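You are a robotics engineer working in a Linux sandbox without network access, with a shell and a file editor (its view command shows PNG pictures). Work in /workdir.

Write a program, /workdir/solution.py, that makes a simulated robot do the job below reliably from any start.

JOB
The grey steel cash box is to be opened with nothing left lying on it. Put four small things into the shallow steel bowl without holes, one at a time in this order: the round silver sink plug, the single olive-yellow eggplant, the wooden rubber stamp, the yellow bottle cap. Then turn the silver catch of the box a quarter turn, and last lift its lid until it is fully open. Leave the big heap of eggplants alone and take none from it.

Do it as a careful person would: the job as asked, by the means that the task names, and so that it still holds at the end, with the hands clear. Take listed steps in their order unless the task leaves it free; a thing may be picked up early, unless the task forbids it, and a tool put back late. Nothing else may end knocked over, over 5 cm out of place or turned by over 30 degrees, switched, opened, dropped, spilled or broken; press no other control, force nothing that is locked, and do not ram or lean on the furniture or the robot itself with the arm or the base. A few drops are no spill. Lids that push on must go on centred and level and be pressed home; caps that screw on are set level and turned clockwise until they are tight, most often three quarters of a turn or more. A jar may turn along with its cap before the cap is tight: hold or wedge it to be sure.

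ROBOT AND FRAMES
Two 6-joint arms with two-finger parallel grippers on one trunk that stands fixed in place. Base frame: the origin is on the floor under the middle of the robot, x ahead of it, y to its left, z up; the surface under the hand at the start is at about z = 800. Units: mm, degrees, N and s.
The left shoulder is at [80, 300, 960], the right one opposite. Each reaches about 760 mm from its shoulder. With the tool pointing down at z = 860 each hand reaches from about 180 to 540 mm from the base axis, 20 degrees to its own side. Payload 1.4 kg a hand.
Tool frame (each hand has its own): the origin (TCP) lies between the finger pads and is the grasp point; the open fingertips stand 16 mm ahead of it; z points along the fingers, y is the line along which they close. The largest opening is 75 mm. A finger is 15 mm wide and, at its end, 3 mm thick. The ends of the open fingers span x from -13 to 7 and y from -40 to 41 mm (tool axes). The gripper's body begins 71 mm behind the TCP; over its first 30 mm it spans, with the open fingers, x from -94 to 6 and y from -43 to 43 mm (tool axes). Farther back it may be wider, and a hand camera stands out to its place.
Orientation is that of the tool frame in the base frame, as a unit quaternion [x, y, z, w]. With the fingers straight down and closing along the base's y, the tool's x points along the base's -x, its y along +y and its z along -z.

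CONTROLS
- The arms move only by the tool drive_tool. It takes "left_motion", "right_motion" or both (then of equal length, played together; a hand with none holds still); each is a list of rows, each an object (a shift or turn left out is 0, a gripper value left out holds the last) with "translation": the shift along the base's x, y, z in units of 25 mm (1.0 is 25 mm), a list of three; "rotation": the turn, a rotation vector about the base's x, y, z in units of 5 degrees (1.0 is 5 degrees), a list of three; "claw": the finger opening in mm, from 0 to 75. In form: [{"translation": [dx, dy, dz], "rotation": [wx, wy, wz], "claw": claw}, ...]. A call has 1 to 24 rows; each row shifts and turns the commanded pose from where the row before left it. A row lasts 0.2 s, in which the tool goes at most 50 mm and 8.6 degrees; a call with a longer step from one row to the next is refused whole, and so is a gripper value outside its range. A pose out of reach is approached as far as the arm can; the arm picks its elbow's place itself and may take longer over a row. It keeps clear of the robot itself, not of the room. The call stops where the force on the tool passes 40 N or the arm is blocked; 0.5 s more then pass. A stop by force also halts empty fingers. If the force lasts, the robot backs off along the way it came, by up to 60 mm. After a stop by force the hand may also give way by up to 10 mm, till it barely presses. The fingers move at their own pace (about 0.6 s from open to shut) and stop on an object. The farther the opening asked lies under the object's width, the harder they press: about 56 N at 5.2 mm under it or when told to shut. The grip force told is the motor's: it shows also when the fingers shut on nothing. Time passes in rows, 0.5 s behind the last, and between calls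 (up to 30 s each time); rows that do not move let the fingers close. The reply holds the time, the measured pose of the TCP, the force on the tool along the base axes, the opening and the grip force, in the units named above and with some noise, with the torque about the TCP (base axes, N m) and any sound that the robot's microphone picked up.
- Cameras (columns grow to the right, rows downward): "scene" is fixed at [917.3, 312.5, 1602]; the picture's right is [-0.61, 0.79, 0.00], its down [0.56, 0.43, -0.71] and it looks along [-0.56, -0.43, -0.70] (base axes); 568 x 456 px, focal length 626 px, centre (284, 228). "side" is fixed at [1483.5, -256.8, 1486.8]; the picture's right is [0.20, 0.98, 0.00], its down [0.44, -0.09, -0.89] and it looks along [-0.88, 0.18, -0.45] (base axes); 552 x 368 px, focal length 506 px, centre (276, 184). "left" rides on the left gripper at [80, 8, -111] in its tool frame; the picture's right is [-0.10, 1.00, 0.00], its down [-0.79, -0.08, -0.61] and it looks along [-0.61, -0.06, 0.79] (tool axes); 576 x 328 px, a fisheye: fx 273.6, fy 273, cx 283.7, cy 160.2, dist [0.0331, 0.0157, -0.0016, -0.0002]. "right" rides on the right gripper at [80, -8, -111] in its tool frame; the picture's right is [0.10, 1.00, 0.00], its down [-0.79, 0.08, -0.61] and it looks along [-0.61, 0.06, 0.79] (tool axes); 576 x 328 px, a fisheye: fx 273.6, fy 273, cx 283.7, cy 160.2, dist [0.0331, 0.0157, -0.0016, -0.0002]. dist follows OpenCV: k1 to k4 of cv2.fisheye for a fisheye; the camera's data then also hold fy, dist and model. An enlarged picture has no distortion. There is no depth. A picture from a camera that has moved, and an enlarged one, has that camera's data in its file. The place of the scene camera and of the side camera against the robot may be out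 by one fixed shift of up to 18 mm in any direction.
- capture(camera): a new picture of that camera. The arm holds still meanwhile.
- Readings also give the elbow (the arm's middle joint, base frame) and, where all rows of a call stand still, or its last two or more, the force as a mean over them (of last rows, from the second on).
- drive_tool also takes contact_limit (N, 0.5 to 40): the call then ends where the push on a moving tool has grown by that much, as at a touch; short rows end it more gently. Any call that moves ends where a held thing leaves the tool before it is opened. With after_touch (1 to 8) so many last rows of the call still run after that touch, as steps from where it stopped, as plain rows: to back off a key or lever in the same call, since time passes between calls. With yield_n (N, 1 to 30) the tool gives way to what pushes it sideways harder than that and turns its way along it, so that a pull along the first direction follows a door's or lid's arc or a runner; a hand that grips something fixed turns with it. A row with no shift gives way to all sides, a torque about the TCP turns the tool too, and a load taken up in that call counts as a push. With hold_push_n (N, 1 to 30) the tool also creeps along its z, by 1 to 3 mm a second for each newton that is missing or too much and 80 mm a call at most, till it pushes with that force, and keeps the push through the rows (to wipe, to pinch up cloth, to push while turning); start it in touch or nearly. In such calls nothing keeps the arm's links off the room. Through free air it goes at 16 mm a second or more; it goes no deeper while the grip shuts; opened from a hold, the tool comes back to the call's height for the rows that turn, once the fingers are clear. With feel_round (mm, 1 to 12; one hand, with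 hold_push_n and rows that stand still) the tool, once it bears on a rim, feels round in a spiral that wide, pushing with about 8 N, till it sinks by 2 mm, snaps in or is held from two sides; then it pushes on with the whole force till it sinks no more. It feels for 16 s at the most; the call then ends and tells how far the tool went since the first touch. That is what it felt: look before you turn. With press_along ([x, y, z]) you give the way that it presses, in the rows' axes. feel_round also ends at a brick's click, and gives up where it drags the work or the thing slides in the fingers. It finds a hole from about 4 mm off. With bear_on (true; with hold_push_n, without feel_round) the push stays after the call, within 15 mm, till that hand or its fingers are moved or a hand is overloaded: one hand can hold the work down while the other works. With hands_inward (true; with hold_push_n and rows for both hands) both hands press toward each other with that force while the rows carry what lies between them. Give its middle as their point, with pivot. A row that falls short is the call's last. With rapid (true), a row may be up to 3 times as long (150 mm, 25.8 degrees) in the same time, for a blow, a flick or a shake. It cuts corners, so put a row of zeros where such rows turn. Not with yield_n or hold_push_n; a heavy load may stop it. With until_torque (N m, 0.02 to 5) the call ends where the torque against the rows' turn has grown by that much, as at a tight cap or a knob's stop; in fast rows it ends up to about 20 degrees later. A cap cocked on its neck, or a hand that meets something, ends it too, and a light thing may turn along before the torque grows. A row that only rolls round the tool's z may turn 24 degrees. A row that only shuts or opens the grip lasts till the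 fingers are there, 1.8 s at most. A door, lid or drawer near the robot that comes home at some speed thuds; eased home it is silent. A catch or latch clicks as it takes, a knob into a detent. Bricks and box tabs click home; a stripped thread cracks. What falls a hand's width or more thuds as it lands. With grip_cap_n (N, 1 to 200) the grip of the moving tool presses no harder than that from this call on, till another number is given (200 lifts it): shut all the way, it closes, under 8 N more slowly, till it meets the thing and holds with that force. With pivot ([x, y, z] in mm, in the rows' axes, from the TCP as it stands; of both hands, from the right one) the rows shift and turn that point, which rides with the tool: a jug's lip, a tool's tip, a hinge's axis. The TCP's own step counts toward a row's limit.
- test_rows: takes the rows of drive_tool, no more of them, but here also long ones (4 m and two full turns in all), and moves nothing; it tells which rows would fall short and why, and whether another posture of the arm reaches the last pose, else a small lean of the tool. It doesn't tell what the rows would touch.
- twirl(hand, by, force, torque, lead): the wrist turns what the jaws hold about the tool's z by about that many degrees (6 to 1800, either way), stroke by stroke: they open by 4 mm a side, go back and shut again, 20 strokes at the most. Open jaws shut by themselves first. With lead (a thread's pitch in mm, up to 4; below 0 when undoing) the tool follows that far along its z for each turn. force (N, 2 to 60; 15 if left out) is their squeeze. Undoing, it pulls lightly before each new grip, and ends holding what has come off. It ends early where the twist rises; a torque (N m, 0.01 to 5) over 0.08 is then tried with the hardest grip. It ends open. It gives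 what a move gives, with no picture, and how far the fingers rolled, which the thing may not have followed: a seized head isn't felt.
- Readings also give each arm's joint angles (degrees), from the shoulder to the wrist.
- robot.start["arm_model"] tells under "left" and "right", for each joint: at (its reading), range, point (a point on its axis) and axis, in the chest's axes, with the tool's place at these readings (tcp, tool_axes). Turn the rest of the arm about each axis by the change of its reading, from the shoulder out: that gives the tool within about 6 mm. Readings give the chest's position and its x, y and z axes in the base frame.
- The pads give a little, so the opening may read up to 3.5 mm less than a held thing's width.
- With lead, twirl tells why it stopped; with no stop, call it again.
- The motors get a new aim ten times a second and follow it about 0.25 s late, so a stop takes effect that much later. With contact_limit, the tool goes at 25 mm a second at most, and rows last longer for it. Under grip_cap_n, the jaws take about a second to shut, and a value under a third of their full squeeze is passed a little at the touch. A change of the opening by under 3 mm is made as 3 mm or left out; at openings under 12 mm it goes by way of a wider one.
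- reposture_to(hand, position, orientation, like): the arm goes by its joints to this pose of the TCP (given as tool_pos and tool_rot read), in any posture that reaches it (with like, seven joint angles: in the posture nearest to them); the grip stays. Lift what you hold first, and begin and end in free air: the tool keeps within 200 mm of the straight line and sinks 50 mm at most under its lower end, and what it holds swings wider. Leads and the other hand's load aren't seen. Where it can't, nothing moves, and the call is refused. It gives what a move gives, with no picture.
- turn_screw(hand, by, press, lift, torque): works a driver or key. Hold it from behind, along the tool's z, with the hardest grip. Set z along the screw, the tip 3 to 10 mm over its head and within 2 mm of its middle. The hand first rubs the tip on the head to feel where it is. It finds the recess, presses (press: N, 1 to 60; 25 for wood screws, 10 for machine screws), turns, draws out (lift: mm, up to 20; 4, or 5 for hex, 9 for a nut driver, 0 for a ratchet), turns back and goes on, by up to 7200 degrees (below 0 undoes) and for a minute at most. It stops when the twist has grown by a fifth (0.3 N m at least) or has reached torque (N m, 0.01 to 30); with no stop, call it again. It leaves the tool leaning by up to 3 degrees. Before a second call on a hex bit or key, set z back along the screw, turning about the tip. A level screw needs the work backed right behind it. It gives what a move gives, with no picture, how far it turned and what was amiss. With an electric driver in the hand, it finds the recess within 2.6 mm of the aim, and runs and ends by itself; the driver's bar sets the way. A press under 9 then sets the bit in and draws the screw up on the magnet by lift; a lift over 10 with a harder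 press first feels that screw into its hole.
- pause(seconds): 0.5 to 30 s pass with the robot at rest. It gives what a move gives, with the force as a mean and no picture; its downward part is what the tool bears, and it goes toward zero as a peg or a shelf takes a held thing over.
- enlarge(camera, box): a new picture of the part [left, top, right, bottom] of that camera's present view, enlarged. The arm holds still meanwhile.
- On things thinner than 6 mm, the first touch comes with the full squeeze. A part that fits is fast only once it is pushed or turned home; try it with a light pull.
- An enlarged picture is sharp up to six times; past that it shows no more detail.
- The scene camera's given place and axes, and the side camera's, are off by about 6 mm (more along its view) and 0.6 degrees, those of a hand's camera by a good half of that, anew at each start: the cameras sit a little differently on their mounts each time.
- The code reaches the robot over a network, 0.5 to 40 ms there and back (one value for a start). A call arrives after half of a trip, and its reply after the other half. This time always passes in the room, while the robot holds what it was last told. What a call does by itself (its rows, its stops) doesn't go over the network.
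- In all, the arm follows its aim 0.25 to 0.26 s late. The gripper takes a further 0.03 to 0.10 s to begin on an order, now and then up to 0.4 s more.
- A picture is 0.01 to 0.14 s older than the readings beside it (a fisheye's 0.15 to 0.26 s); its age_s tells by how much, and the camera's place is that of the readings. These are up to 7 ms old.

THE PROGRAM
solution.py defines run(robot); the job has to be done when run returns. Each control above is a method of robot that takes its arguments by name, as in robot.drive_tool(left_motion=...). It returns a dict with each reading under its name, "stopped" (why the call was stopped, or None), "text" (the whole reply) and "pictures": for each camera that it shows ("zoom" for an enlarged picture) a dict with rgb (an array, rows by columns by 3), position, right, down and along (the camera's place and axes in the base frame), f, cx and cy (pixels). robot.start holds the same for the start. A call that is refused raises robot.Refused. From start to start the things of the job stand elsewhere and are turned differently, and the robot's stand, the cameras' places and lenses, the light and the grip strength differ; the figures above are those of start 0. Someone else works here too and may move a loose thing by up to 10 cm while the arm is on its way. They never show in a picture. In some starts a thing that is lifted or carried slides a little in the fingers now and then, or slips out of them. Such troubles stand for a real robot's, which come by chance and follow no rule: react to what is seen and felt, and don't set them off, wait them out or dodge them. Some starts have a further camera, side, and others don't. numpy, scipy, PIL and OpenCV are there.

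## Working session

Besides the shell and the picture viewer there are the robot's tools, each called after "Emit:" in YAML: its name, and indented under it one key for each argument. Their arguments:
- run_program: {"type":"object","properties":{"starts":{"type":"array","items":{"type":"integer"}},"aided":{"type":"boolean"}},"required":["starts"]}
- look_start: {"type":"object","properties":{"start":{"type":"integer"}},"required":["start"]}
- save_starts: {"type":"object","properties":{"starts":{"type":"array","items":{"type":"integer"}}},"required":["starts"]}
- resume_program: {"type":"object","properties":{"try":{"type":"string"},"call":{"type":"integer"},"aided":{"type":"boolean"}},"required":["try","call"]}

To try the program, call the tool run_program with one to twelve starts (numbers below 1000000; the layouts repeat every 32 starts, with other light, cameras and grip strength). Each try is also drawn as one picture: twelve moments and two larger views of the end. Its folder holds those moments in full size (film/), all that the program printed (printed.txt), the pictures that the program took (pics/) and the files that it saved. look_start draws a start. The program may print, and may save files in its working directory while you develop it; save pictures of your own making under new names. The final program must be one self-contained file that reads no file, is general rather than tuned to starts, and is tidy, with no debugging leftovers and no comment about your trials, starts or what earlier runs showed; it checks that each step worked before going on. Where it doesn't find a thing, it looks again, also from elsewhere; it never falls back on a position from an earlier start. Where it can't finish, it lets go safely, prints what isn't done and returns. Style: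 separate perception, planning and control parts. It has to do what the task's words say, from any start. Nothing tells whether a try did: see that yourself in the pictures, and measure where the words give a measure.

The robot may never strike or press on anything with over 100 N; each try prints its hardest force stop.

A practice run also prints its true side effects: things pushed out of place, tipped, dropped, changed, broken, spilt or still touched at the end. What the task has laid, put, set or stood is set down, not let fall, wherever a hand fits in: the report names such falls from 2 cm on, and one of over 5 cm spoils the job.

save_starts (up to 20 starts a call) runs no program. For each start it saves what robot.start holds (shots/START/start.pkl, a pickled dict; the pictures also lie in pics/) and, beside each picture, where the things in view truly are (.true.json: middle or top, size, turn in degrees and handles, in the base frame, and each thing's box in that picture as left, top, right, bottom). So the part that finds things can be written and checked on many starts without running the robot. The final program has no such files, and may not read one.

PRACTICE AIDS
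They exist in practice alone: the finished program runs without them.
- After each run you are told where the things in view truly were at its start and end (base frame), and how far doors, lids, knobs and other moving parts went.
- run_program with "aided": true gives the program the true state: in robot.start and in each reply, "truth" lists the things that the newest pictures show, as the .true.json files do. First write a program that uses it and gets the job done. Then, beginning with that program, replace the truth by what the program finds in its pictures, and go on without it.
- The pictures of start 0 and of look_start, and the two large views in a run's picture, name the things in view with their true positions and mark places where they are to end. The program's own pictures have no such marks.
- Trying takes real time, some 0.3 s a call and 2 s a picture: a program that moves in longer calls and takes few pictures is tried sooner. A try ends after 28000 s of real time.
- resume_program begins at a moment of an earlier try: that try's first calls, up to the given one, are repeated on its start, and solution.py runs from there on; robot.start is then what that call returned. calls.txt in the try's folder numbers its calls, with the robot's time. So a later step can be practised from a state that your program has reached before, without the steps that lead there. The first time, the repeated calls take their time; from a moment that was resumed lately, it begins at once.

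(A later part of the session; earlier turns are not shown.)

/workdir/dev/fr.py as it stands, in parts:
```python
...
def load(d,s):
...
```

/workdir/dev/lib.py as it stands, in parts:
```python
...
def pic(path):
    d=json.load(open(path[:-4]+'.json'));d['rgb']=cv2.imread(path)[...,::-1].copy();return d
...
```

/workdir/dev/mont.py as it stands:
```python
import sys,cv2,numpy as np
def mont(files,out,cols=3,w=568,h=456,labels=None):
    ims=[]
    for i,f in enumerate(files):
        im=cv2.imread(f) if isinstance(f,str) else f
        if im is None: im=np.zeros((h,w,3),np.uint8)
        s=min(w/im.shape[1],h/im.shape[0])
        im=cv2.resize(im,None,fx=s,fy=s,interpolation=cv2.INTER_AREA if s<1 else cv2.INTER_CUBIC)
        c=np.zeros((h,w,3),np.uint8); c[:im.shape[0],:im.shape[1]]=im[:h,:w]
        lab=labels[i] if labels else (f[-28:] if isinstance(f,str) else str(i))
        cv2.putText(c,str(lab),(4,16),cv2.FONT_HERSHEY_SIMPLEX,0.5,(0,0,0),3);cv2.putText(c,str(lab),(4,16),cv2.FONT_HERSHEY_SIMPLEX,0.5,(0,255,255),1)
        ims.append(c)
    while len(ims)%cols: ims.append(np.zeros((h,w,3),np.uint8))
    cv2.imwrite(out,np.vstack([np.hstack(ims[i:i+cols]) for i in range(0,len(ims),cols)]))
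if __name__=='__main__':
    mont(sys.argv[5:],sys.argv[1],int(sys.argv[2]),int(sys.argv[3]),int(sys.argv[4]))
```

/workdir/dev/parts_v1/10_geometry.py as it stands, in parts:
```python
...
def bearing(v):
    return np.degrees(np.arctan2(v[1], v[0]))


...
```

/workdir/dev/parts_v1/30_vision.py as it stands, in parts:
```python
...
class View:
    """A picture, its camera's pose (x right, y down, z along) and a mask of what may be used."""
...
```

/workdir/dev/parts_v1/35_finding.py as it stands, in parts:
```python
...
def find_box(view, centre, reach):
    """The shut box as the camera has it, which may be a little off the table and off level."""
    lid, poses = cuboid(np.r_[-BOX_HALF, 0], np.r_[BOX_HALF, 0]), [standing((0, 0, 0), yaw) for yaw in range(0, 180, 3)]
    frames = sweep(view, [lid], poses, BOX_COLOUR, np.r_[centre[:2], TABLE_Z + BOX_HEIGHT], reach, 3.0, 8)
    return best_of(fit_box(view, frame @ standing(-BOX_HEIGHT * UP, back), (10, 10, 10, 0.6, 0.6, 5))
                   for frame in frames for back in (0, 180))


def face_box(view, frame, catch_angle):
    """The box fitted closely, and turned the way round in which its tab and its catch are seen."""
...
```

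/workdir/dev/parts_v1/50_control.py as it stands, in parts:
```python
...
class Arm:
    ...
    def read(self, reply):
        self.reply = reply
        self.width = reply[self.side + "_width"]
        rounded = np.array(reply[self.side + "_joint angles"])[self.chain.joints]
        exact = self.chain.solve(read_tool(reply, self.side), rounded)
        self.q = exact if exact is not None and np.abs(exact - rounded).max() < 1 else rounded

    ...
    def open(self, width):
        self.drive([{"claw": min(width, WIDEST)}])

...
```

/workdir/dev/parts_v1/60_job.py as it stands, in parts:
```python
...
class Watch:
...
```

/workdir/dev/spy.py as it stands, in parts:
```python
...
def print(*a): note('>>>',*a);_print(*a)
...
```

```bash
cd /workdir; cp dev/final_v1.py solution.py; head -40 runs/022_start2033/log.txt | cut -c1-170; sed -n 120,260p runs/021_start2033/calls.txt | awk '{printf "%s:%s:%s ", $1,$2,substr($4,1,3)}'; echo; cat runs/021_start2033/pics/008_zoom.json; cat runs/021_start2033/pics/020_right.json
```

```text
[0 t0] survey
    find_box v0 [480. -50. 800.] 340.00 => [498.2  20.1 818.7] yaw -118.9 up 1.00 s 0.85
    face_box v1 [498.2  20.1 818.7] 0.00 => [498.4  21.6 819.4] yaw -118.9 up 1.00 s 0.81
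    find_bowl v2 [480. -50. 800.] 340.00 => [ 610.5 -276.6  800.4] yaw -0.0 up 1.00 s 0.96
    fit_bowl v3 [ 610.5 -276.6  800.4] => [ 611.1 -272.5  802.9] yaw -0.0 up 1.00 s 0.79
[10 t11] seek stamp False
    find_thing v6 stamp . [498.4  21.6 800. ] 130 . => [563.1  45.3 867. ] yaw 62.0 up 1.00 s 0.75
    <= seek True
[11 t11] seek cap False
    find_thing v7 cap . [498.4  21.6 800. ] 130 . => [450.3  37.5 867. ] yaw -0.5 up 1.00 s 0.90
    <= seek True
[12 t11] seek eggplant False
    find_thing v8 eggplant . [498.4  21.6 800. ] 130 . => [494.2  91.7 867. ] yaw 1.4 up 1.00 s 0.74
    <= seek True
[13 t11] seek plug False
    find_thing v9 plug . [498.4  21.6 800. ] 130 . => [506.4 -25.7 867. ] yaw -0.9 up 1.00 s 0.88
    <= seek True
[14 t11] put_in_bowl plug
[14 t11] calibrate right
    sight_box v10 [406.4 -34.1 946.6] sd[23.8 23.9 10.3  3.6  3.7  4.3] => [ 7.4  1.   5.6  3.  -4.6  2.4] 127/153
    sight_box v11 [429.4 -64.4 953.1] sd[1.4 1.5 1.3 0.5 0.5 0.5] => [-0.6  2.1 -0.9  0.1  0.2  0.3] 118/142
[20 t26] grasp plug [ 611.1 -272.5  800. ]
    <= grasp [502.3 -27.  894.7] lean 25 cost 30
[20 t26] pick right plug [502.3 -27.  894.7] lean 25 cost 30
[21 t30] check_things right plug
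    sight_box v12 [492.  -28.7 942.2] sd[1.4 2.3 1.2 0.5 0.4 0.4] => [ 0.5 -1.1 -1.3 -0.1  0.2 -0.3] 68/111
    fit_thing v12 stamp [563.1  45.3 867. ] (4, 4, 1.50) => [560.1  42.5 868.4] yaw 60.8 up 1.00 s 0.67
    fit_thing v12 cap [450.3  37.5 867. ] (4, 4, 1.50) => [450.   36.5 866.8] yaw -2.3 up 1.00 s 0.66
    fit_thing v12 eggplant [494.2  91.7 867. ] (4, 4, 1.50) => [492.3  88.3 868.7] yaw 0.3 up 1.00 s 0.78
    fit_thing v12 plug [506.4 -25.7 867. ] (4, 4, 1.50) => [507.3 -26.5 865.4] yaw -0.9 up 1.00 s 0.88
    <= check_things [-0.4 -1.2 -0.4]
    open right 45.0 [494.2 -29.3 941.2] F [-5.1 -3.7 -2.3]
    settle right [501.8 -28.2 894.3] err [-0.6 -1.7 -1.4] F [ 1.3 -0.1  1.7]
    grip right 19.5 20.5 [502.6 -28.4 892.5]
      [truth] plug [497. -16. 881.] -> [496. -17. 905.] tilt 1
[31 t46] place right [ 611.1 -272.5  800. ]
      [truth] plug [496. -17. 905.] -> [ 584. -233.  864.] tilt 0
[33 t52] check_bowl right
    fit_thing v13 plug [ 597.6 -243.8  849.6] (1, 1, 6) => [ 599.2 -244.3  849.1] yaw -12.9 up 1.00 s 0.71
    fit_bowl v13 [ 611.1 -272.5  800. ] (6, 6, 4, 1, 1, 0) => [ 611.5 -276.8  799.9] yaw -0.0 up 1.00 s 0.92
120:219.2:cap 121:221.2:dri 122:223.6:dri 123:225.7:dri 124:227.0:dri 125:228.3:dri 126:229.6:dri 127:231.5:dri 128:234.2:dri 129:236.4:dri 130:242.4:dri 131:243.7:dri 132:244.8:dri 133:244.8:cap 134:248.3:dri 135:250.4:dri 136:251.7:dri 137:253.0:dri 138:255.2:dri 139:256.1:dri 140:258.6:dri 141:262.9:dri 142:262.9:enl 143:263.0:enl 144:263.5:cap 145:263.5:enl 146:267.8:dri 147:272.3:dri 148:273.4:dri 149:273.4:cap 150:280.0:dri 151:281.1:dri 152:281.2:cap 153:288.2:dri 154:293.2:dri 155:294.3:dri 156:294.3:cap 157:297.1:dri 158:298.2:dri 159:298.2:cap 160:300.6:dri 161:301.7:dri 162:301.7:cap 163:302.9:dri 164:305.2:dri 165:308.9:dri 166:314.4:dri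 167:315.1:dri 168:316.2:dri 169:316.2:cap 170:317.9:dri 171:322.0:dri 172:323.9:dri 173:326.0:dri 174:327.9:dri 175:329.8:dri 176:331.7:dri 177:333.9:dri 178:336.1:dri 179:338.6:dri 180:339.5:dri 181:341.6:dri 182:343.4:dri 183:345.7:dri 184:351.0:dri 185:351.8:dri 186:357.1:dri 187:357.1:enl 188:357.2:enl 189:357.7:cap 190:359.7:dri 191:359.7:enl 192:364.3:dri 193:365.4:dri 194:369.9:dri 195:371.1:dri 196:371.1:cap 197:377.9:dri 198:379.0:dri 199:379.0:cap 200:386.1:dri 201:387.4:dri 202:388.7:dri 203:389.8:dri 204:394.8:dri 205:395.9:dri 206:395.9:cap 207:397.1:dri 208:399.0:dri 209:401.1:dri 210:403.0:dri 211:404.9:dri 212:408.6:dri 213:414.1:dri 214:415.2:dri 215:416.3:dri 216:416.4:cap 217:418.5:dri 218:420.6:dri 219:422.8:dri 220:424.7:dri 221:426.4:dri 222:431.7:dri 223:435.6:dri 224:436.5:dri 225:438.4:dri 226:440.4:dri 227:441.2:dri 228:443.8:dri 229:444.5:dri 230:446.6:dri 231:447.5:dri 232:450.0:dri 233:455.4:dri 234:458.5:dri 235:463.9:dri 236:464.6:dri 237:464.6:enl 238:464.6:enl 239:465.1:cap 240:467.5:dri 241:467.5:enl 242:472.4:dri 243:477.2:dri 244:478.3:dri 245:478.3:cap 246:485.6:dri 247:486.7:dri 248:486.7:cap 249:493.8:dri 250:496.1:dri 251:498.4:dri 252:499.3:dri 253:504.7:dri 254:505.8:dri 255:505.8:cap 256:506.6:dri 257:509.1:dri 258:514.5:dri 259:515.2:dri 260:515.2:enl 
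{"position": [913.9, 593.6, 1952.2], "right": [-0.8308, 0.5566, 0.0], "down": [0.4323, 0.6453, -0.6298], "along": [-0.3505, -0.5232, -0.7768], "f": 1956.5, "cx": 245.0, "cy": 28.1, "age_s": 0.085}{"position": [325.6, -101.4, 1032.1], "right": [-0.6669, 0.7448, -0.0248], "down": [0.4449, 0.4246, 0.7885], "along": [0.5978, 0.5148, -0.6145], "f": 273.6, "cx": 283.7, "cy": 160.2, "fy": 273.0, "dist": [0.0331, 0.0157, -0.0016, -0.0002], "model": "fisheye", "age_s": 0.176}
```

```bash
cd /workdir; cat > /tmp/r1.py <<'EOF'
exec(open('/workdir/dev/lib.py').read())
D='/workdir/runs/021_start2033/pics/'
def show(x): return f'{np.round(x.frame[:3,3],1)} yaw {bearing(x.frame[:3,0]):.1f} tilt {np.degrees(np.arccos(min(1,x.frame[2,2]))):.1f} s {x.score:.2f}'
WM,WR=Watch.WORK_MIDDLE,Watch.WORK_REACH
for a,b in (('007','008'),('048','049'),('090','091'),('092','093'),('131','132'),('173','174'),('223','225'),('277','279'),('301','302')):
    r=find_box(View(pic(D+a+'_scene.png')),WM,WR);z=View(pic(D+b+'_zoom.png'))
    print(a,'rough',show(r),'| face',show(face_box(z,r.frame,0)))
EOF
python /tmp/r1.py
```

```text
007 rough [498.2  20.1 818.7] yaw -118.9 tilt 0.3 s 0.85 | face [498.4  21.6 819.4] yaw -118.9 tilt 0.4 s 0.81
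048 rough [498.2  20.1 818.7] yaw -118.9 tilt 0.3 s 0.85 | face [498.   20.9 818.5] yaw -119.0 tilt 0.3 s 0.47
090 rough [498.3  20.3 819. ] yaw -118.9 tilt 0.3 s 0.87 | face [498.5  21.1 818.4] yaw 60.9 tilt 0.3 s 0.12
092 rough [498.3  20.2 818.9] yaw -118.9 tilt 0.3 s 0.87 | face [498.1  21.  818.6] yaw -118.9 tilt 0.3 s 0.24
131 rough [498.3  20.2 818.9] yaw -118.9 tilt 0.4 s 0.87 | face [498.2  21.2 818.8] yaw -118.9 tilt 0.4 s 0.26
173 rough [498.2  20.1 818.8] yaw -118.9 tilt 0.4 s 0.87 | face [498.1  21.1 818.7] yaw -118.8 tilt 0.4 s 0.27
223 rough [498.7  20.  818.9] yaw -118.8 tilt 0.4 s 0.87 | face [498.6  20.9 818.7] yaw -118.9 tilt 0.3 s 0.26
277 rough [498.9  19.7 818.8] yaw -118.8 tilt 0.4 s 0.86 | face [498.8  20.6 818.6] yaw -118.8 tilt 0.4 s 0.27
301 rough [495.7 -38.4 816. ] yaw -104.2 tilt 0.4 s 0.81 | face [496.4 -36.1 817.9] yaw -104.3 tilt 0.3 s 0.81
```

```bash
cd /workdir; cat > /tmp/m.py <<'EOF'
import cv2,numpy as np,sys
D=sys.argv[1];ims=[]
for n in sys.argv[3:]:
    im=cv2.imread(f'{D}/pics/{n}.png');h,w=im.shape[:2];k=min(520/w,340/h);im=cv2.resize(im,None,fx=k,fy=k,interpolation=cv2.INTER_AREA)
    c=np.zeros((340,520,3),np.uint8);c[:im.shape[0],:im.shape[1]]=im;cv2.putText(c,n,(4,16),0,0.55,(0,0,255),2);ims.append(c)
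while len(ims)%3: ims.append(ims[0]*0)
cv2.imwrite(sys.argv[2],np.vstack([np.hstack(ims[i:i+3]) for i in range(0,len(ims),3)]))
EOF
python /tmp/m.py runs/021_start2033 /tmp/a.png 028_right 047_zoom 054_right 193_left 201_right 221_zoom 252_right 275_zoom 294_left 299_zoom 335_left 341_zoom
```

```text
(no output)
```

View /tmp/a.png

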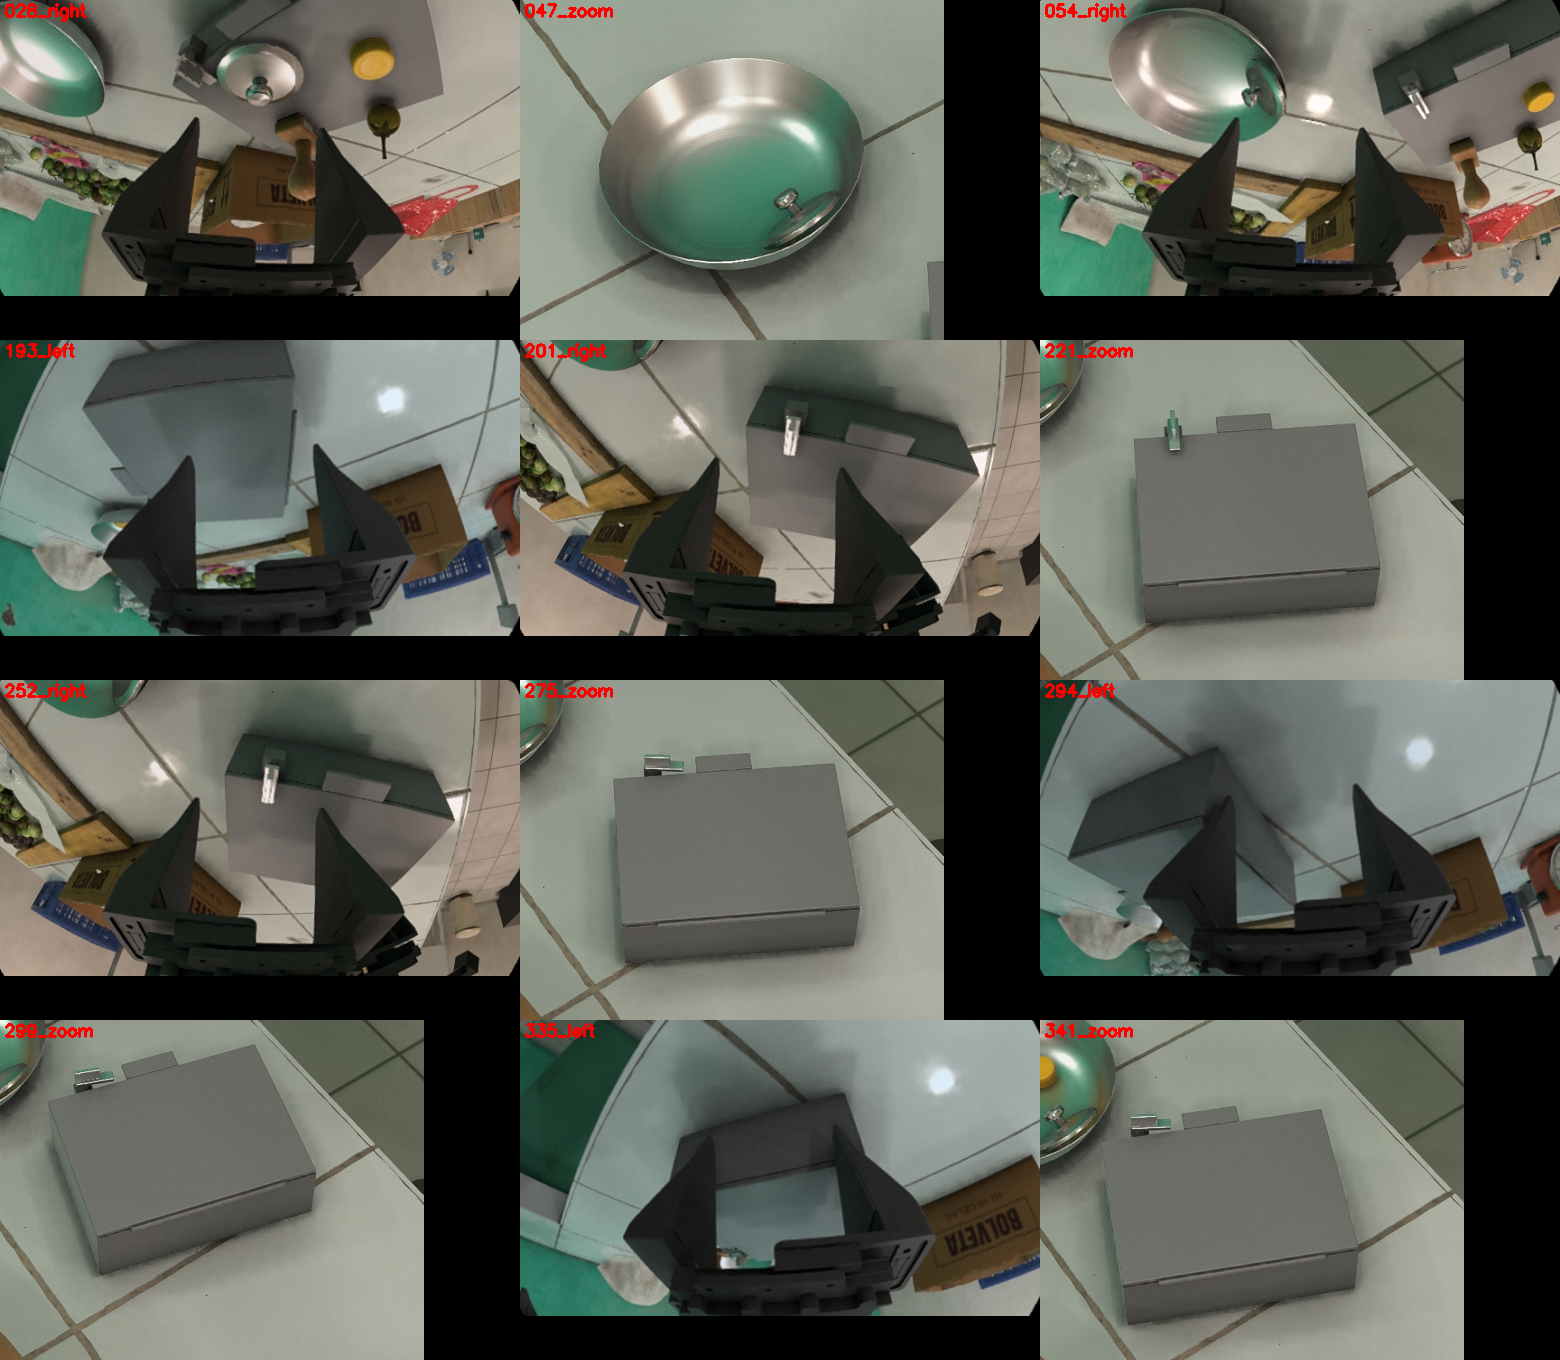

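```bash
cd /workdir; grep -n -A60 "turn_catch" runs/022_start2033/log.txt | cut -c1-170 | head -60; cat > /tmp/c.py <<'EOF'
import sys,pickle,numpy as np
np.set_printoptions(suppress=True,precision=1,linewidth=200)
L=pickle.load(open(f'/workdir/runs/{sys.argv[1]}/calls.pkl','rb'))
cmd=None
for i,(n,kw,r,T) in enumerate(L):
    if 'left_motion' in kw:
        d=np.sum([np.array(x.get('translation',[0,0,0]))*25. for x in kw['left_motion']],0)
        cmd=(np.array(r['left_tool_pos']) if cmd is None else cmd+d)
        print(i,len(kw['left_motion']),'d',d,'pos',np.array(r['left_tool_pos']),'pos-sum',np.array(r['left_tool_pos'])-cmd,'F',np.array(r['left_contact_force']),'q',np.array(r['left_joint angles']))
        if 'hold_push_n' in kw: print(r['text'][:900])
EOF
python /tmp/c.py 022_start2033; python /tmp/c.py 022_start2034 | grep -v "^[a-z]"
```

```text
161:[109 t204] turn_catch
162-[109 t204] calibrate right
163-    open right 75.0 [ 272.3 -540.4  979. ] F [ 2.9 -2.2  2.7]
164-[110 t206] calibrate left
165-    sight_box v28 [411.6  84.1 948.5] sd[23.8 23.7 10.   3.6  3.7  4.3] => [  6.9 -10.2   2.1   0.2  -1.6   2.5] 94/132
166-    sight_box v29 [395.6  53.7 953.3] sd[1.4 1.7 1.2 0.6 0.5 0.5] => [ 0.3 -0.1 -0.3  0.   0.1 -0.1] 101/137
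167-    sight_box v30 [457.5  97.9 914.6] sd[1.3 1.6 1.1 0.4 0.4 0.4] => [-0.7 -2.3  0.4  0.3 -0.1 -0.7] 94/136
168-    open left 20.0 [457.5  95.3 913.2] F [ 0.9 -0.3  0.5]
169-    settle left [459.   97.8 896.6] err [ 0.6 -0.1 -0.4] F [-0.7  0.9  0.9]
170-    sight_box v31 [510.  -80.6 921.8] sd[1.1 1.1 1.  0.3 0.3 0.3] => [-1.6  0.4 -0.8  0.2 -0.1 -0.1] 134/155
171-    find_catch_angle v31 [498.3  21.5 800. ] => (-0.03, 0.73)
172-[127 t235] catch_stroke [510.9 -82.7 918.1]
173-    open right 24.1 [508.7 -84.6 912.7] F [-8.8 -3.3 -2.6]
174-    settle right [510.9 -82.7 893.1] err [ 0.7  0.2 -1.6] F [ 4.4  2.  -0.1]
175-    grip right 4.7 31.0 [512.7 -82.8 892.2]
176-      [truth] cash box catch [507. -68. 873.] -> [500. -68. 873.] tilt None
177-      [truth] cash box catch [500. -68. 873.] -> [497. -70. 873.] tilt None
178-    open right 26.0 [510.4 -84.5 893.2] F [1.7 1.5 0.6]
179-    open right 74.6 [512.5 -84.6 924.6] F [ 2.   1.5 -1.6]
180-    sight_box v32 [510.  -84.6 921. ] sd[1.  1.  0.9 0.3 0.3 0.3] => [-1.8  1.8 -0.  -0.  -0.1  0.4] 126/154
181-    find_catch_angle v32 [498.3  21.5 800. ] => (83.01, 0.83)
182-    <= catch_stroke False
183-[144 t272] catch_stroke [510.9 -82.7 918.1]
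184-    sight_box v33 [505.3 -77.4 913.4] sd[1.7 1.5 1.  0.3 0.3 0.3] => [ 0.5  0.9 -0.2 -0.4 -0.   0.1] 56/91
185-    open right 26.5 [505.9 -77.2 916.2] F [-0.4 -0.8 -0.9]
186-    settle right [504.7 -79.6 892.9] err [-0.5  0.6  1.8] F [ 2.6  1.8 -0.2]
187-    grip right 4.8 30.5 [503.5 -79.6 893.9]
188-    open right 26.0 [503.6 -80.7 894.2] F [-3.2 -1.7 -0.2]
189-    open right 74.8 [502.8 -81.4 920.9] F [-4.5 -1.5 -2.6]
190-    sight_box v34 [510.7 -83.1 925.6] sd[0.9 0.9 0.9 0.3 0.3 0.3] => [-1.  -1.   0.1  0.3 -0.2 -0.3] 134/156
191-    find_catch_angle v34 [498.3  21.5 800. ] => (90.10, 0.83)
192-    <= catch_stroke True
193-[163 t306] survey
194-    fit_box v35 [498.3  21.5 800. ] => [498.9  21.3 800. ] yaw -119.0 up 1.00 s 0.83
195-    fit_bowl v36 [ 611.3 -273.6  800. ] => [ 611.2 -273.5  802.2] yaw -0.0 up 1.00 s 0.76
196-    fit_thing v35 plug [ 599.5 -245.1  804.1] => [ 597.4 -239.7  804.1] yaw -8.6 up 1.00 s 0.23
197-    fit_thing v36 plug [ 599.5 -245.1  804.1] => [ 599.6 -245.2  804.1] yaw -7.5 up 1.00 s 0.83
198-    fit_thing v36 eggplant [ 650.1 -261.7  802.4] => [ 650.1 -261.8  802.4] yaw -41.7 up 1.00 s 0.81
199-    fit_thing v36 stamp [ 624.3 -300.2  809.7] => [ 624.3 -300.3  809.7] yaw 14.5 up 1.00 s 0.60
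200-    fit_thing v36 cap [ 562.3 -300.3  806.8] => [ 562.3 -300.4  806.8] yaw -21.6 up 1.00 s 0.70
201-[169 t320] open_lid
202-[169 t320] calibrate right
203-    open right 74.8 [ 274.3 -541.3  977.4] F [ 3.6 -2.   0.8]
204-    sight_box v37 [430.  -90.  894.3] sd[2.6 1.7 1.8 0.3 0.4 0.3] => [-1.1 -0.9  3.  -0.2  0.5 -0.3] 68/115
205-    settle right [456.3 -49.6 891.5] err [ 0.4 -1.   0. ] F [-2.8 -1.9  0.6]
206-      [truth] cash box lid [489.  28. 865.] -> [515.  73. 937.] tilt None
207-      [truth] cash box catch [497. -71. 873.] -> [498. -69. 877.] tilt None
208-      [truth] cash box lid [515.  73. 937.] -> [538. 112. 940.] tilt None
209-      [truth] cash box catch [498. -69. 877.] -> [497. -71. 873.] tilt None
210-      [truth] cash box lid [538. 112. 940.] -> [536. 109. 940.] tilt None
211-[179 t344] survey
212-[182 t353] measure_lid
213-    fit_open_box v38 . => [499.3  21.4 800. ] yaw -118.9 up 1.00 s 0.82
214-    find_lid_angle v38 [499.3  21.4 800. ] => (101.11, 0.87)
215->>> The job is done.
2 10 d [-39.9   0.5  94.8] pos [355.5 301.6 980.1] pos-sum [0. 0. 0.] F [ 0.  -0.8 -2.1] q [-0.5 15.2  0.  87.4 77.9 89.7 -0.3]
3 12 d [-88.3 210.    0. ] pos [268.  510.3 983.6] pos-sum [ 0.8 -1.3  3.5] F [-2.4 -2.5 -1.7] q [-45.3  14.5   0.   87.3  77.8  89.9  -0.2]
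110 22 d [ 145.2 -430.2  -37.2] pos [411.5  84.2 948.5] pos-sum [-0.9  2.9  5.6] F [-4.1  3.  -1. ] q [31.3 27.5  0.  76.8 61.  89.1 -1.4]
111 3 d [0. 0. 0.] pos [411.6  84.1 948.5] pos-sum [-0.8  2.8  5.6] F [-4.5  2.6 -1.5] q [31.3 27.5  0.  76.8 61.  89.1 -1.4]
113 9 d [-26.4 -18.2  10.3] pos [388.   64.5 951.2] pos-sum [ 2.   1.3 -1.9] F [ 0.1  0.2 -1.6] q [35.4 27.3  0.  76.2 64.3 94.5 20.3]
114 3 d [0. 0. 0.] pos [388.   64.4 951.3] pos-sum [ 2.   1.2 -1.8] F [ 2.6 -0.6 -2. ] q [35.4 27.3  0.  76.2 64.3 94.5 20.3]
116 9 d [ 63.4  45.3 -48.8] pos [450.2 107.4 912.5] pos-sum [ 0.8 -1.1  8.2] F [-2.4  0.7  0.2] q [25.9 29.5  0.  82.5 49.3 88.2 -2.9]
117 3 d [0. 0. 0.] pos [450.2 107.4 912.4] pos-sum [ 0.8 -1.1  8.1] F [-1.   0.4  0.4] q [25.9 29.5  0.  82.5 49.3 88.2 -2.9]
119 1 d [0. 0. 0.] pos [451.  106.9 910.6] pos-sum [ 1.6 -1.6  6.3] F [ 0.9 -0.3  0.5] q [25.8 29.6  0.  82.7 48.8 88.  -2.9]
120 9 d [  2.3   2.8 -18.5] pos [453.1 109.2 895.7] pos-sum [ 1.4 -2.1  9.9] F [ 1.1 -0.6  1.7] q [25.4 30.1  0.  85.4 45.2 88.  -2.8]
121 4 d [-0.3  0.1 -1.7] pos [453.  109.4 893.6] pos-sum [ 1.6 -2.   9.5] F [-0.7  0.9  0.9] q [25.4 30.4  0.  85.4 45.2 88.  -2.7]
122 16 d [0. 0. 0.] pos [453.  109.3 881. ] pos-sum [ 1.6 -2.1 -3.1] F [-1.4  0.9 17.7] q [25.4 30.1  0.  89.  40.8 88.  -2.6]
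t: 227.7
left_tool_pos: [453.0, 109.3, 881.0]
left_tool_rot: [0.241, 0.954, -0.051, 0.168]
left_contact_force: [-1.4, 0.9, 17.7]
left_mean force: [0.24, -0.6, 13.75]
left_still pressing with: 18
left_moment: [0.1, 0.02, -0.08]
left_width: 20.0
left_grip_force: 0.1
left_joint angles: [25.4, 30.1, 0.0, 89.0, 40.8, 88.0, -2.6]
left_elbow: [198.0, 235.1, 1188.2]
right_tool_pos: [265.6, -511.9, 978.7]
right_tool_rot: [0.388, 0.922, 0.001, -0.002]
right_contact_force: [1.9, -2.0, -0.2]
right_mean force: [1.67, -1.24, 0.38]
right_moment: [-0.02, -0.06, 0.03]
right_width: 75.0
right_grip_force: 0.0
right_joint angles: [-45.9, 15.0, 0.0, 87.9, 77.4, 90.0, -0.3]
right_elbow: [121.0, -363.0, 1214.9]
left joints allow a turn about the tool's z of: [120.0, -120.0]
chest position: [-0.3, -0.0, 960.1]
chest axes: [[1.0, 0.0, 0.0004], [0.0, 1.0, 0.0], [-0.0004, 0.0, 1.0]]
162 10 d [ 0.8 -0.4 51.3] pos [452.2 110.4 887.9] pos-sum [  0.   -0.7 -47.5] F [-3.5  1.9  0.6] q [25.3 30.1  0.  87.2 43.4 87.8 -2.5]
164 24 d [-189.3  400.3   49.3] pos [265.6 510.7 932.9] pos-sum [  2.8  -0.6 -51.8] F [2.8 1.6 0.3] q [-45.9  18.2   0.   94.8  70.1  89.6  -0.1]
165 1 d [0. 0. 0.] pos [265.5 510.7 932.9] pos-sum [  2.7  -0.6 -51.8] F [2.4 1.5 0.9] q [-45.9  18.2   0.   94.8  70.1  89.6  -0.1]
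168 7 d [ 3.3 -2.6 29.2] pos [266.3 508.3 958.4] pos-sum [  0.2  -0.5 -55.5] F [ 0.   0.3 -1.6] q [-45.4  13.9   0.   93.7  71.9  89.7  -0.3]
181 7 d [  1.1   1.6 -11.4] pos [267.2 509.5 952.1] pos-sum [ -0.   -0.9 -50.4] F [-3.8 -2.4 -1.3] q [-45.4  15.8   0.   93.1  72.2  89.8  -0.2]
2 10 d [-39.9  -0.4  94.8] pos [354.5 299.6 976.9] pos-sum [0. 0. 0.] F [-0.2  0.1 -1.8] q [ 0.4 15.5  0.  87.9 77.7 90.4 -0.2]
3 12 d [-87.  209.5   0. ] pos [267.  507.7 984.6] pos-sum [-0.5 -1.4  7.7] F [-2.7 -2.6 -1.9] q [-44.8  14.1   0.   87.7  78.   90.6   0.1]
115 19 d [  86.1 -370.2  -35.6] pos [353.2 141.1 945.2] pos-sum [-0.4  2.1  3.9] F [ 3.3 -1.8  0.9] q [ 28.3  10.3   0.  100.5  55.1  89.1  -2. ]
116 3 d [0. 0. 0.] pos [353.2 141.1 945.2] pos-sum [-0.4  2.1  3.9] F [ 3.6 -1.6  1.5] q [ 28.3  10.3   0.  100.5  55.1  89.1  -2. ]
118 9 d [-14.  -29.6   3.6] pos [338.4 109.2 949.9] pos-sum [-1.2 -0.1  5. ] F [-2.8  3.5 -1.2] q [34.6 12.9  0.  96.1 59.8 96.5 23.7]
119 3 d [0. 0. 0.] pos [338.4 109.1 949.9] pos-sum [-1.2 -0.2  5. ] F [-3.8  2.6 -2. ] q [34.6 12.9  0.  96.  59.8 96.5 23.7]
121 9 d [ 63.6  52.7 -41.2] pos [403.3 160.6 912.6] pos-sum [ 0.1 -1.4  8.9] F [ 0.7 -0.5  1.5] q [ 22.4  16.3   0.  101.   45.   90.5  -0.6]
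122 3 d [0. 0. 0.] pos [403.2 160.7 912.5] pos-sum [ 0.  -1.3  8.8] F [-0.4 -0.4  1.4] q [ 22.4  16.3   0.  101.   45.   90.5  -0.6]
124 1 d [0. 0. 0.] pos [403.3 160.9 911.6] pos-sum [ 0.1 -1.1  7.9] F [-2.   0.5  0.4] q [ 22.4  16.4   0.  100.9  45.1  90.6  -0.6]
125 9 d [ -1.8  -0.  -20.3] pos [403.2 161.3 892.8] pos-sum [ 1.8 -0.7  9.4] F [-0.1  0.3  1.4] q [ 22.2  17.2   0.  104.3  40.5  90.3  -0.1]
126 4 d [-0.9 -2.3  0. ] pos [401.4 160.7 891.3] pos-sum [1.  1.  7.9] F [0.3 0.4 1.3] q [ 22.3  17.2   0.  104.7  40.5  90.4   0.2]
127 16 d [0. 0. 0.] pos [402.2 160.1 880. ] pos-sum [ 1.8  0.4 -3.4] F [-2.4  0.8 18.5] q [ 22.3  17.1   0.  107.8  36.1  90.4   0.3]
147 10 d [ 2.  -0.8 50.6] pos [401.2 160.7 892. ] pos-sum [ -1.2   1.8 -42. ] F [-1.1  0.  -1.9] q [ 22.3  16.8   0.  105.1  40.1  90.4   0.3]
150 20 d [-136.9  350.1   52. ] pos [267.3 506.4 944.4] pos-sum [  1.8  -2.6 -41.6] F [ 0.2 -0.3 -1.9] q [-44.7  16.8   0.   93.8  71.8  90.3  -0.4]
153 4 d [-1.7 -1.2 17.9] pos [265.5 506.  962.3] pos-sum [  1.7  -1.8 -41.6] F [ 0.9 -0.4 -2.5] q [-44.9  15.1   0.   91.7  74.5  90.4   0.1]
```

```bash
cd /workdir; python dev/calls.py 022_start2033 122 165 | cut -c1-210; paste <(sed -n 123,165p runs/022_start2033/calls.txt | awk '{printf "%s %.1f %s\n",$1,$2-p,$4;p=$2}') <(sed -n 165,207p runs/021_start2033/calls.txt| awk '{printf "%s %.1f %s\n",$1,$2-p,$4;p=$2}') <(sed -n 212,254p runs/021_start2033/calls.txt| awk '{printf "%s %.1f %s\n",$1,$2-p,$4;p=$2}')
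```

```text
122 drive l 16 [0. 0. 0.] pos [453.  109.3 881. ] F [-1.4  0.9 17.7] M [0.1, 0.02, -0.08] w 20.0 q [25.4 30.1  0.  89.  40.8 88.  -2.6] 
123 drive r 24 [238.3 433.1 -68.7] pos [500.5 -80.  916.9] F [-5.2 -3.3 -1.3] M [0.05, 0.03, -0.01] w 75.0 q [ 29.4  53.9   0.   39.8  74.8  91.4 -28.3] 
124 drive r 1 [0. 0. 0.] pos [500.5 -79.9 916.9] F [-5.7 -5.  -1.4] M [0.01, -0.01, -0.03] w 75.0 q [ 29.4  53.9   0.   39.8  74.8  91.4 -28.3] 
125 drive r 3 [0. 0. 0.] pos [500.5 -79.9 916.9] F [-6.1 -4.  -1.6] M [0.01, 0.03, -0.02] w 75.0 q [ 29.4  53.9   0.   39.7  74.8  91.4 -28.3] 
126 capture
127 drive r 4 [ 0.6 -7.7 -2.9] pos [501.9 -82.6 914.6] F [ 0.4  1.  -0.1] M [0.0, -0.01, 0.01] w 75.0 q [ 29.2  55.7   0.   37.1  76.6  91.6 -28.6] 
128 drive r 1 [0. 0. 0.] pos [500.6 -84.2 909.3] F [-8.8 -3.3 -2.6] M [0.02, -0.06, 0.01] w 24.1 q [ 29.1  56.4   0.   36.8  77.1  91.5 -28.7] 
129 drive r 4 [  1.    2.5 -10.6] pos [501.4 -83.1 896. ] F [-3.3 -1.5 -2.4] M [0.02, -0.05, 0.0] w 24.1 q [ 29.1  55.1   0.   42.3  72.5  91.3 -28.5] 
130 drive r 7 [ 1.   1.6 -6.6] pos [504.2 -81.6 893.6] F [0.6 0.8 1.7] M [-0.01, 0.05, -0.02] w 24.1 q [ 29.1  54.8   0.   43.5  70.8  91.4 -28.6] 
131 drive r 7 [-2.3 -1.3 -9.8] pos [503.2 -81.6 886.8] F [0.3 0.4 1.2] M [0.04, 0.03, -0.05] w 24.1 q [ 29.2  55.    0.   44.7  69.8  91.5 -28.8] 
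132 drive r 7 [-1.9 -1.1  7.9] pos [500.8 -83.4 887.3] F [-0.1 -1.  -1.5] M [0.04, -0.04, 0.02] w 24.1 q [ 29.1  55.1   0.   44.4  70.8  91.5 -28.8] 
133 drive r 7 [3.7 2.  3.1] pos [503.2 -82.3 887.7] F [ 4.4  2.  -0.1] M [0.03, 0.03, 0.02] w 24.1 q [ 29.2  54.9   0.   44.6  70.1  91.7 -28.8] 
134 drive r 3 [0. 0. 0.] pos [504.3 -82.5 888.3] F [2.1 0.5 0.2] M [0.05, 0.24, 0.07] w 4.7 q [ 29.   54.8   0.   44.8  69.7  91.3 -29.2] 
135 drive r 24 [ 0.1 -1.4 -1.7] pos [500.7 -83.8 885.9] F [6.2 3.6 1. ] M [-0.01, 0.31, -0.08] w 5.5 q [ 31.6  44.    0.   66.   59.9  91.2 -80.1] 
136 drive r 16 [ 1.5 -2.8 -1.9] pos [500.7 -87.5 884.7] F [4.8 3.5 1.4] M [-0.14, 0.24, -0.09] w 4.9 q [  31.2   38.6    0.    76.2   55.5   91.7 -109.5] 
137 drive r 1 [0. 0. 0.] pos [503.3 -86.6 884.7] F [1.7 1.5 0.6] M [-0.04, 0.03, -0.06] w 26.0 q [  31.1   38.6    0.    76.4   54.6   91.7 -109.8] 
138 drive r 7 [ 1.7 -0.9 19.5] pos [504.7 -87.  899.5] F [ 0.4  0.3 -2.4] M [0.04, -0.04, -0.09] w 26.0 q [  31.    38.3    0.    73.6   57.8   91.7 -110. ] 
139 drive r 7 [-0.3 -0.2 15. ] pos [505.6 -86.6 915.5] F [ 0.1  0.3 -1.9] M [0.03, -0.05, -0.03] w 26.0 q [  30.9   37.9    0.    70.6   61.1   91.7 -110. ] 
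140 drive r 1 [0. 0. 0.] pos [505.6 -86.5 916. ] F [ 2.   1.5 -1.6] M [-0.04, 0.0, -0.01] w 74.6 q [  30.9   37.9    0.    70.5   61.2   91.4 -110. ] 
141 drive r 19 [ -4.7   2.4 -10.7] pos [501.9 -84.1 917.2] F [-2.5 -1.4  0.1] M [-0.04, 0.03, 0.07] w 74.6 q [ 29.   55.2   0.   37.3  76.8  91.4 -28.9] 
142 drive r 3 [0. 0. 0.] pos [501.9 -84.1 917.2] F [-1.9 -0.9  0. ] M [-0.04, 0.04, 0.05] w 74.6 q [ 29.   55.2   0.   37.3  76.8  91.4 -28.9] 
143 capture
144 drive r 21 [-2.2  9.2  1.1] pos [498.8 -74.5 908.3] F [3.  2.4 0.9] M [-0.05, 0.0, 0.02] w 74.6 q [22.6 48.7  0.  51.9 69.1 89.5 60.2] 
145 drive r 3 [0. 0. 0.] pos [498.8 -74.5 908.4] F [ 3.   1.6 -0.5] M [-0.04, -0.03, 0.06] w 74.6 q [22.6 48.7  0.  51.9 69.1 89.5 60.2] 
146 capture
147 drive r 1 [0. 0. 0.] pos [498.9 -75.1 911.4] F [-0.4 -0.8 -0.9] M [-0.05, -0.07, 0.07] w 26.5 q [22.5 48.6  0.  51.4 69.5 89.4 60.2] 
148 drive r 7 [ -0.9  -3.8 -10.6] pos [498.2 -78.2 899.2] F [5.9 2.4 0.9] M [-0.03, 0.05, 0.03] w 23.5 q [22.2 47.2  0.  56.7 65.4 89.5 60.4] 
149 drive r 7 [ -2.6   2.9 -11.3] pos [496.7 -77.1 889.6] F [3.1 1.7 0.3] M [0.0, 0.05, -0.02] w 23.5 q [22.4 47.   0.  59.2 63.  89.5 60.1] 
150 drive r 4 [0. 0. 0.] pos [496.7 -77.1 889.6] F [2.7 1.3 0.4] M [0.03, 0.06, 0.01] w 23.5 q [22.4 47.   0.  59.2 63.  89.5 60.1] 
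151 drive r 4 [0. 0. 0.] pos [496.7 -77.  889.6] F [2.3 1.5 0.7] M [-0.01, 0.05, -0.01] w 23.5 q [22.4 47.   0.  59.2 63.  89.5 60.1] 
152 drive r 4 [0. 0. 0.] pos [496.7 -77.  889.7] F [ 2.6  1.8 -0.2] M [-0.05, 0.06, -0.02] w 23.5 q [22.4 47.   0.  59.2 63.  89.5 60.1] 
153 drive r 3 [0. 0. 0.] pos [495.9 -77.7 888.9] F [-2.4 -0.6  0.3] M [-0.04, 0.11, 0.05] w 4.8 q [22.4 46.7  0.  60.  62.4 89.6 60. ] 
154 drive r 11 [-1.4 -1.7 -5.8] pos [495.4 -78.1 889.5] F [-6.1 -0.9  0.2] M [0.02, 0.05, -0.52] w 4.9 q [22.9 48.9  0.  55.5 65.1 89.8 50.8] 
155 drive r 1 [0. 0. 0.] pos [495.8 -78.8 889.9] F [-3.2 -1.7 -0.2] M [0.01, 0.06, -0.08] w 26.0 q [23.  49.   0.  55.2 65.1 89.8 48.2] 
156 drive r 7 [-0.1  0.4 15.2] pos [496.4 -78.7 900.9] F [-3.8 -2.1 -2.3] M [0.02, 0.0, -0.04] w 26.0 q [23.  49.4  0.  52.  67.8 89.8 48. ] 
157 drive r 7 [ 0.1  0.1 15. ] pos [494.8 -79.3 912.3] F [-3.5 -1.9 -1.9] M [0.02, -0.04, 0.02] w 26.0 q [23.  49.7  0.  48.8 71.2 89.8 48. ] 
158 drive r 1 [0. 0. 0.] pos [495.5 -79.3 916.7] F [-4.5 -1.5 -2.6] M [-0.01, -0.04, 0.04] w 74.8 q [23.  49.9  0.  47.3 72.3 90.  48. ] 
159 drive r 19 [ 7.2 -4.5  1.9] pos [502.6 -83.7 921.7] F [-3.7 -3.   0.2] M [0.03, 0.02, -0.02] w 74.8 q [ 29.   54.4   0.   37.7  76.3  91.6 -28.1] 
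160 drive r 3 [0. 0. 0.] pos [502.6 -83.7 921.7] F [-4.  -2.1  0. ] M [0.03, 0.02, -0.06] w 74.8 q [ 29.   54.4   0.   37.7  76.3  91.6 -28.1] 
161 capture
162 drive l 10 [ 0.8 -0.4 51.3] pos [452.2 110.4 887.9] F [-3.5  1.9  0.6] M [0.01, -0.01, 0.04] w 20.0 q [25.3 30.1  0.  87.2 43.4 87.8 -2.5] 
163 drive r 24 [-234.2 -430.5   61.7] pos [ 271.4 -514.4  978.6] F [ 3.1 -1.4  1. ] M [0.0, -0.02, 0.05] w 74.8 q [-45.6  16.8   0.   85.7  78.3  89.5  -0.7] 
164 drive l 24 [-189.3  400.3   49.3] pos [265.6 510.7 932.9] F [2.8 1.6 0.3] M [-0.02, -0.02, 0.02] w 20.0 q [-45.9  18.2   0.   94.8  70.1  89.6  -0.1] 
123 227.7 drive_tool	165 308.9 drive_tool	212 408.6 drive_tool
124 5.5 drive_tool	166 5.5 drive_tool	213 5.5 drive_tool
125 0.7 drive_tool	167 0.7 drive_tool	214 1.1 drive_tool
126 1.1 drive_tool	168 1.1 drive_tool	215 1.1 drive_tool
127 0.0 capture	169 0.0 capture	216 0.1 capture
128 1.6 drive_tool	170 1.7 drive_tool	217 2.1 drive_tool
129 3.9 drive_tool	171 4.1 drive_tool	218 2.1 drive_tool
130 1.3 drive_tool	172 1.9 drive_tool	219 2.2 drive_tool
131 1.9 drive_tool	173 2.1 drive_tool	220 1.9 drive_tool
132 1.9 drive_tool	174 1.9 drive_tool	221 1.7 drive_tool
133 2.0 drive_tool	175 1.9 drive_tool	222 5.3 drive_tool
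134 1.9 drive_tool	176 1.9 drive_tool	223 3.9 drive_tool
135 1.9 drive_tool	177 2.2 drive_tool	224 0.9 drive_tool
136 5.3 drive_tool	178 2.2 drive_tool	225 1.9 drive_tool
137 3.7 drive_tool	179 2.5 drive_tool	226 2.0 drive_tool
138 0.9 drive_tool	180 0.9 drive_tool	227 0.8 drive_tool
139 1.9 drive_tool	181 2.1 drive_tool	228 2.6 drive_tool
140 2.0 drive_tool	182 1.8 drive_tool	229 0.7 drive_tool
141 1.1 drive_tool	183 2.3 drive_tool	230 2.1 drive_tool
142 4.3 drive_tool	184 5.3 drive_tool	231 0.9 drive_tool
143 1.1 drive_tool	185 0.8 drive_tool	232 2.5 drive_tool
144 0.0 capture	186 5.3 drive_tool	233 5.4 drive_tool
145 5.0 drive_tool	187 0.0 enlarge	234 3.1 drive_tool
146 1.1 drive_tool	188 0.1 enlarge	235 5.4 drive_tool
147 0.0 capture	189 0.5 capture	236 0.7 drive_tool
148 2.2 drive_tool	190 2.0 drive_tool	237 0.0 enlarge
149 1.9 drive_tool	191 0.0 enlarge	238 0.0 enlarge
150 1.9 drive_tool	192 4.6 drive_tool	239 0.5 capture
151 1.3 drive_tool	193 1.1 drive_tool	240 2.4 drive_tool
152 1.3 drive_tool	194 4.5 drive_tool	241 0.0 enlarge
153 1.3 drive_tool	195 1.2 drive_tool	242 4.9 drive_tool
154 1.9 drive_tool	196 0.0 capture	243 4.8 drive_tool
155 2.7 drive_tool	197 6.8 drive_tool	244 1.1 drive_tool
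156 0.9 drive_tool	198 1.1 drive_tool	245 0.0 capture
157 1.9 drive_tool	199 0.0 capture	246 7.3 drive_tool
158 2.0 drive_tool	200 7.1 drive_tool	247 1.1 drive_tool
159 1.0 drive_tool	201 1.3 drive_tool	248 0.0 capture
160 4.4 drive_tool	202 1.3 drive_tool	249 7.1 drive_tool
161 1.1 drive_tool	203 1.1 drive_tool	250 2.3 drive_tool
162 0.0 capture	204 5.0 drive_tool	251 2.3 drive_tool
163 2.7 drive_tool	205 1.1 drive_tool	252 0.9 drive_tool
164 5.3 drive_tool	206 0.0 capture	253 5.4 drive_tool
165 5.4 drive_tool	207 1.2 drive_tool	254 1.1 drive_tool
```

```bash
cd /workdir; cat > solution.py <<'EOF'
def run(robot):
    s=robot.start
    print(list(s.keys()), list(s.get('pictures',{})))
    print({k:s[k] for k in s if k.startswith('right_') and k[6:9] in ('too','con','wid','gri','joi','mom')})
    r=robot.capture(camera='right')
    print([ (t['name'],t['centre'],t.get('tilt')) for t in r.get('truth',[]) if t['name'] in ('plug','cash box catch')])
EOF
python dev/calls.py 022_start2033 20 34 | cut -c1-200
```

```text
20 drive r 13 [ 64.5  36.4 -15.9] pos [485.1 -29.9 933.9] F [-4.2 -4.2 -1.4] M [-0.03, 0.04, 0.04] w 75.0 q [33.4 47.6  0.  47.8 65.5 97.4 17.8] 
21 drive r 3 [0. 0. 0.] pos [485.2 -29.8 933.9] F [-4.9 -4.6 -1.6] M [0.0, 0.06, 0.0] w 75.0 q [33.4 47.6  0.  47.8 65.5 97.5 17.8] 
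22 capture
23 drive r 1 [0. 0. 0.] pos [487.1 -29.3 934. ] F [-5.1 -3.7 -2.3] M [0.05, -0.08, 0.04] w 45.0 q [33.4 47.5  0.  47.9 64.9 97.6 17.8] 
24 drive r 9 [  4.2  -4.  -40.1] pos [491.4 -29.5 897.3] F [ 0.2 -0.6  1.7] M [-0.06, 0.04, -0.04] w 45.0 q [33.1 49.6  0.  52.3 59.7 97.5 17.4] 
25 drive r 7 [  2.7   1.  -10. ] pos [493.7 -29.8 886.3] F [0.3 0.5 0.9] M [-0.05, 0.07, -0.03] w 45.0 q [32.9 49.7  0.  54.7 56.9 97.5 17.3] 
26 drive r 4 [0. 0. 0.] pos [493.7 -29.9 886.2] F [0.2 0.5 1.1] M [-0.06, 0.05, -0.03] w 45.0 q [32.9 49.7  0.  54.7 56.9 97.5 17.3] 
27 drive r 4 [0. 0. 0.] pos [493.7 -30.  886.1] F [0.2 0.9 0.3] M [0.0, 0.04, -0.05] w 45.0 q [32.9 49.7  0.  54.7 56.9 97.5 17.3] 
28 drive r 4 [0. 0. 0.] pos [493.7 -30.  886. ] F [ 1.3 -0.1  1.7] M [-0.04, 0.02, -0.05] w 45.0 q [32.9 49.8  0.  54.7 56.9 97.5 17.3] 
29 drive r 3 [0. 0. 0.] pos [495.  -28.5 885.5] F [-4.1 -2.2  0.7] M [0.05, -0.06, -0.02] w 19.5 q [32.8 49.7  0.  54.9 56.2 97.  16.9] 
30 drive r 8 [ 2.1  2.  31.4] pos [494.5 -29.2 910.7] F [-4.7 -2.2 -1.3] M [0.05, -0.04, -0.05] w 19.5 q [32.7 50.5  0.  47.7 63.  96.8 16.6] 
31 drive r 21 [  88.3 -206.1  -47.8] pos [ 582.3 -235.5  868.3] F [-2.9  0.1  0.2] M [-0.02, 0.08, -0.03] w 19.5 q [ 7.2 53.8  0.  51.4 54.8 92.4  6.9] 
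32 drive r 3 [0. 0. 0.] pos [ 582.3 -235.6  868.3] F [-3.5 -0.3  0.3] M [0.0, 0.09, 0.02] w 19.5 q [ 7.2 53.9  0.  51.4 54.8 92.4  6.9] 
33 capture
```

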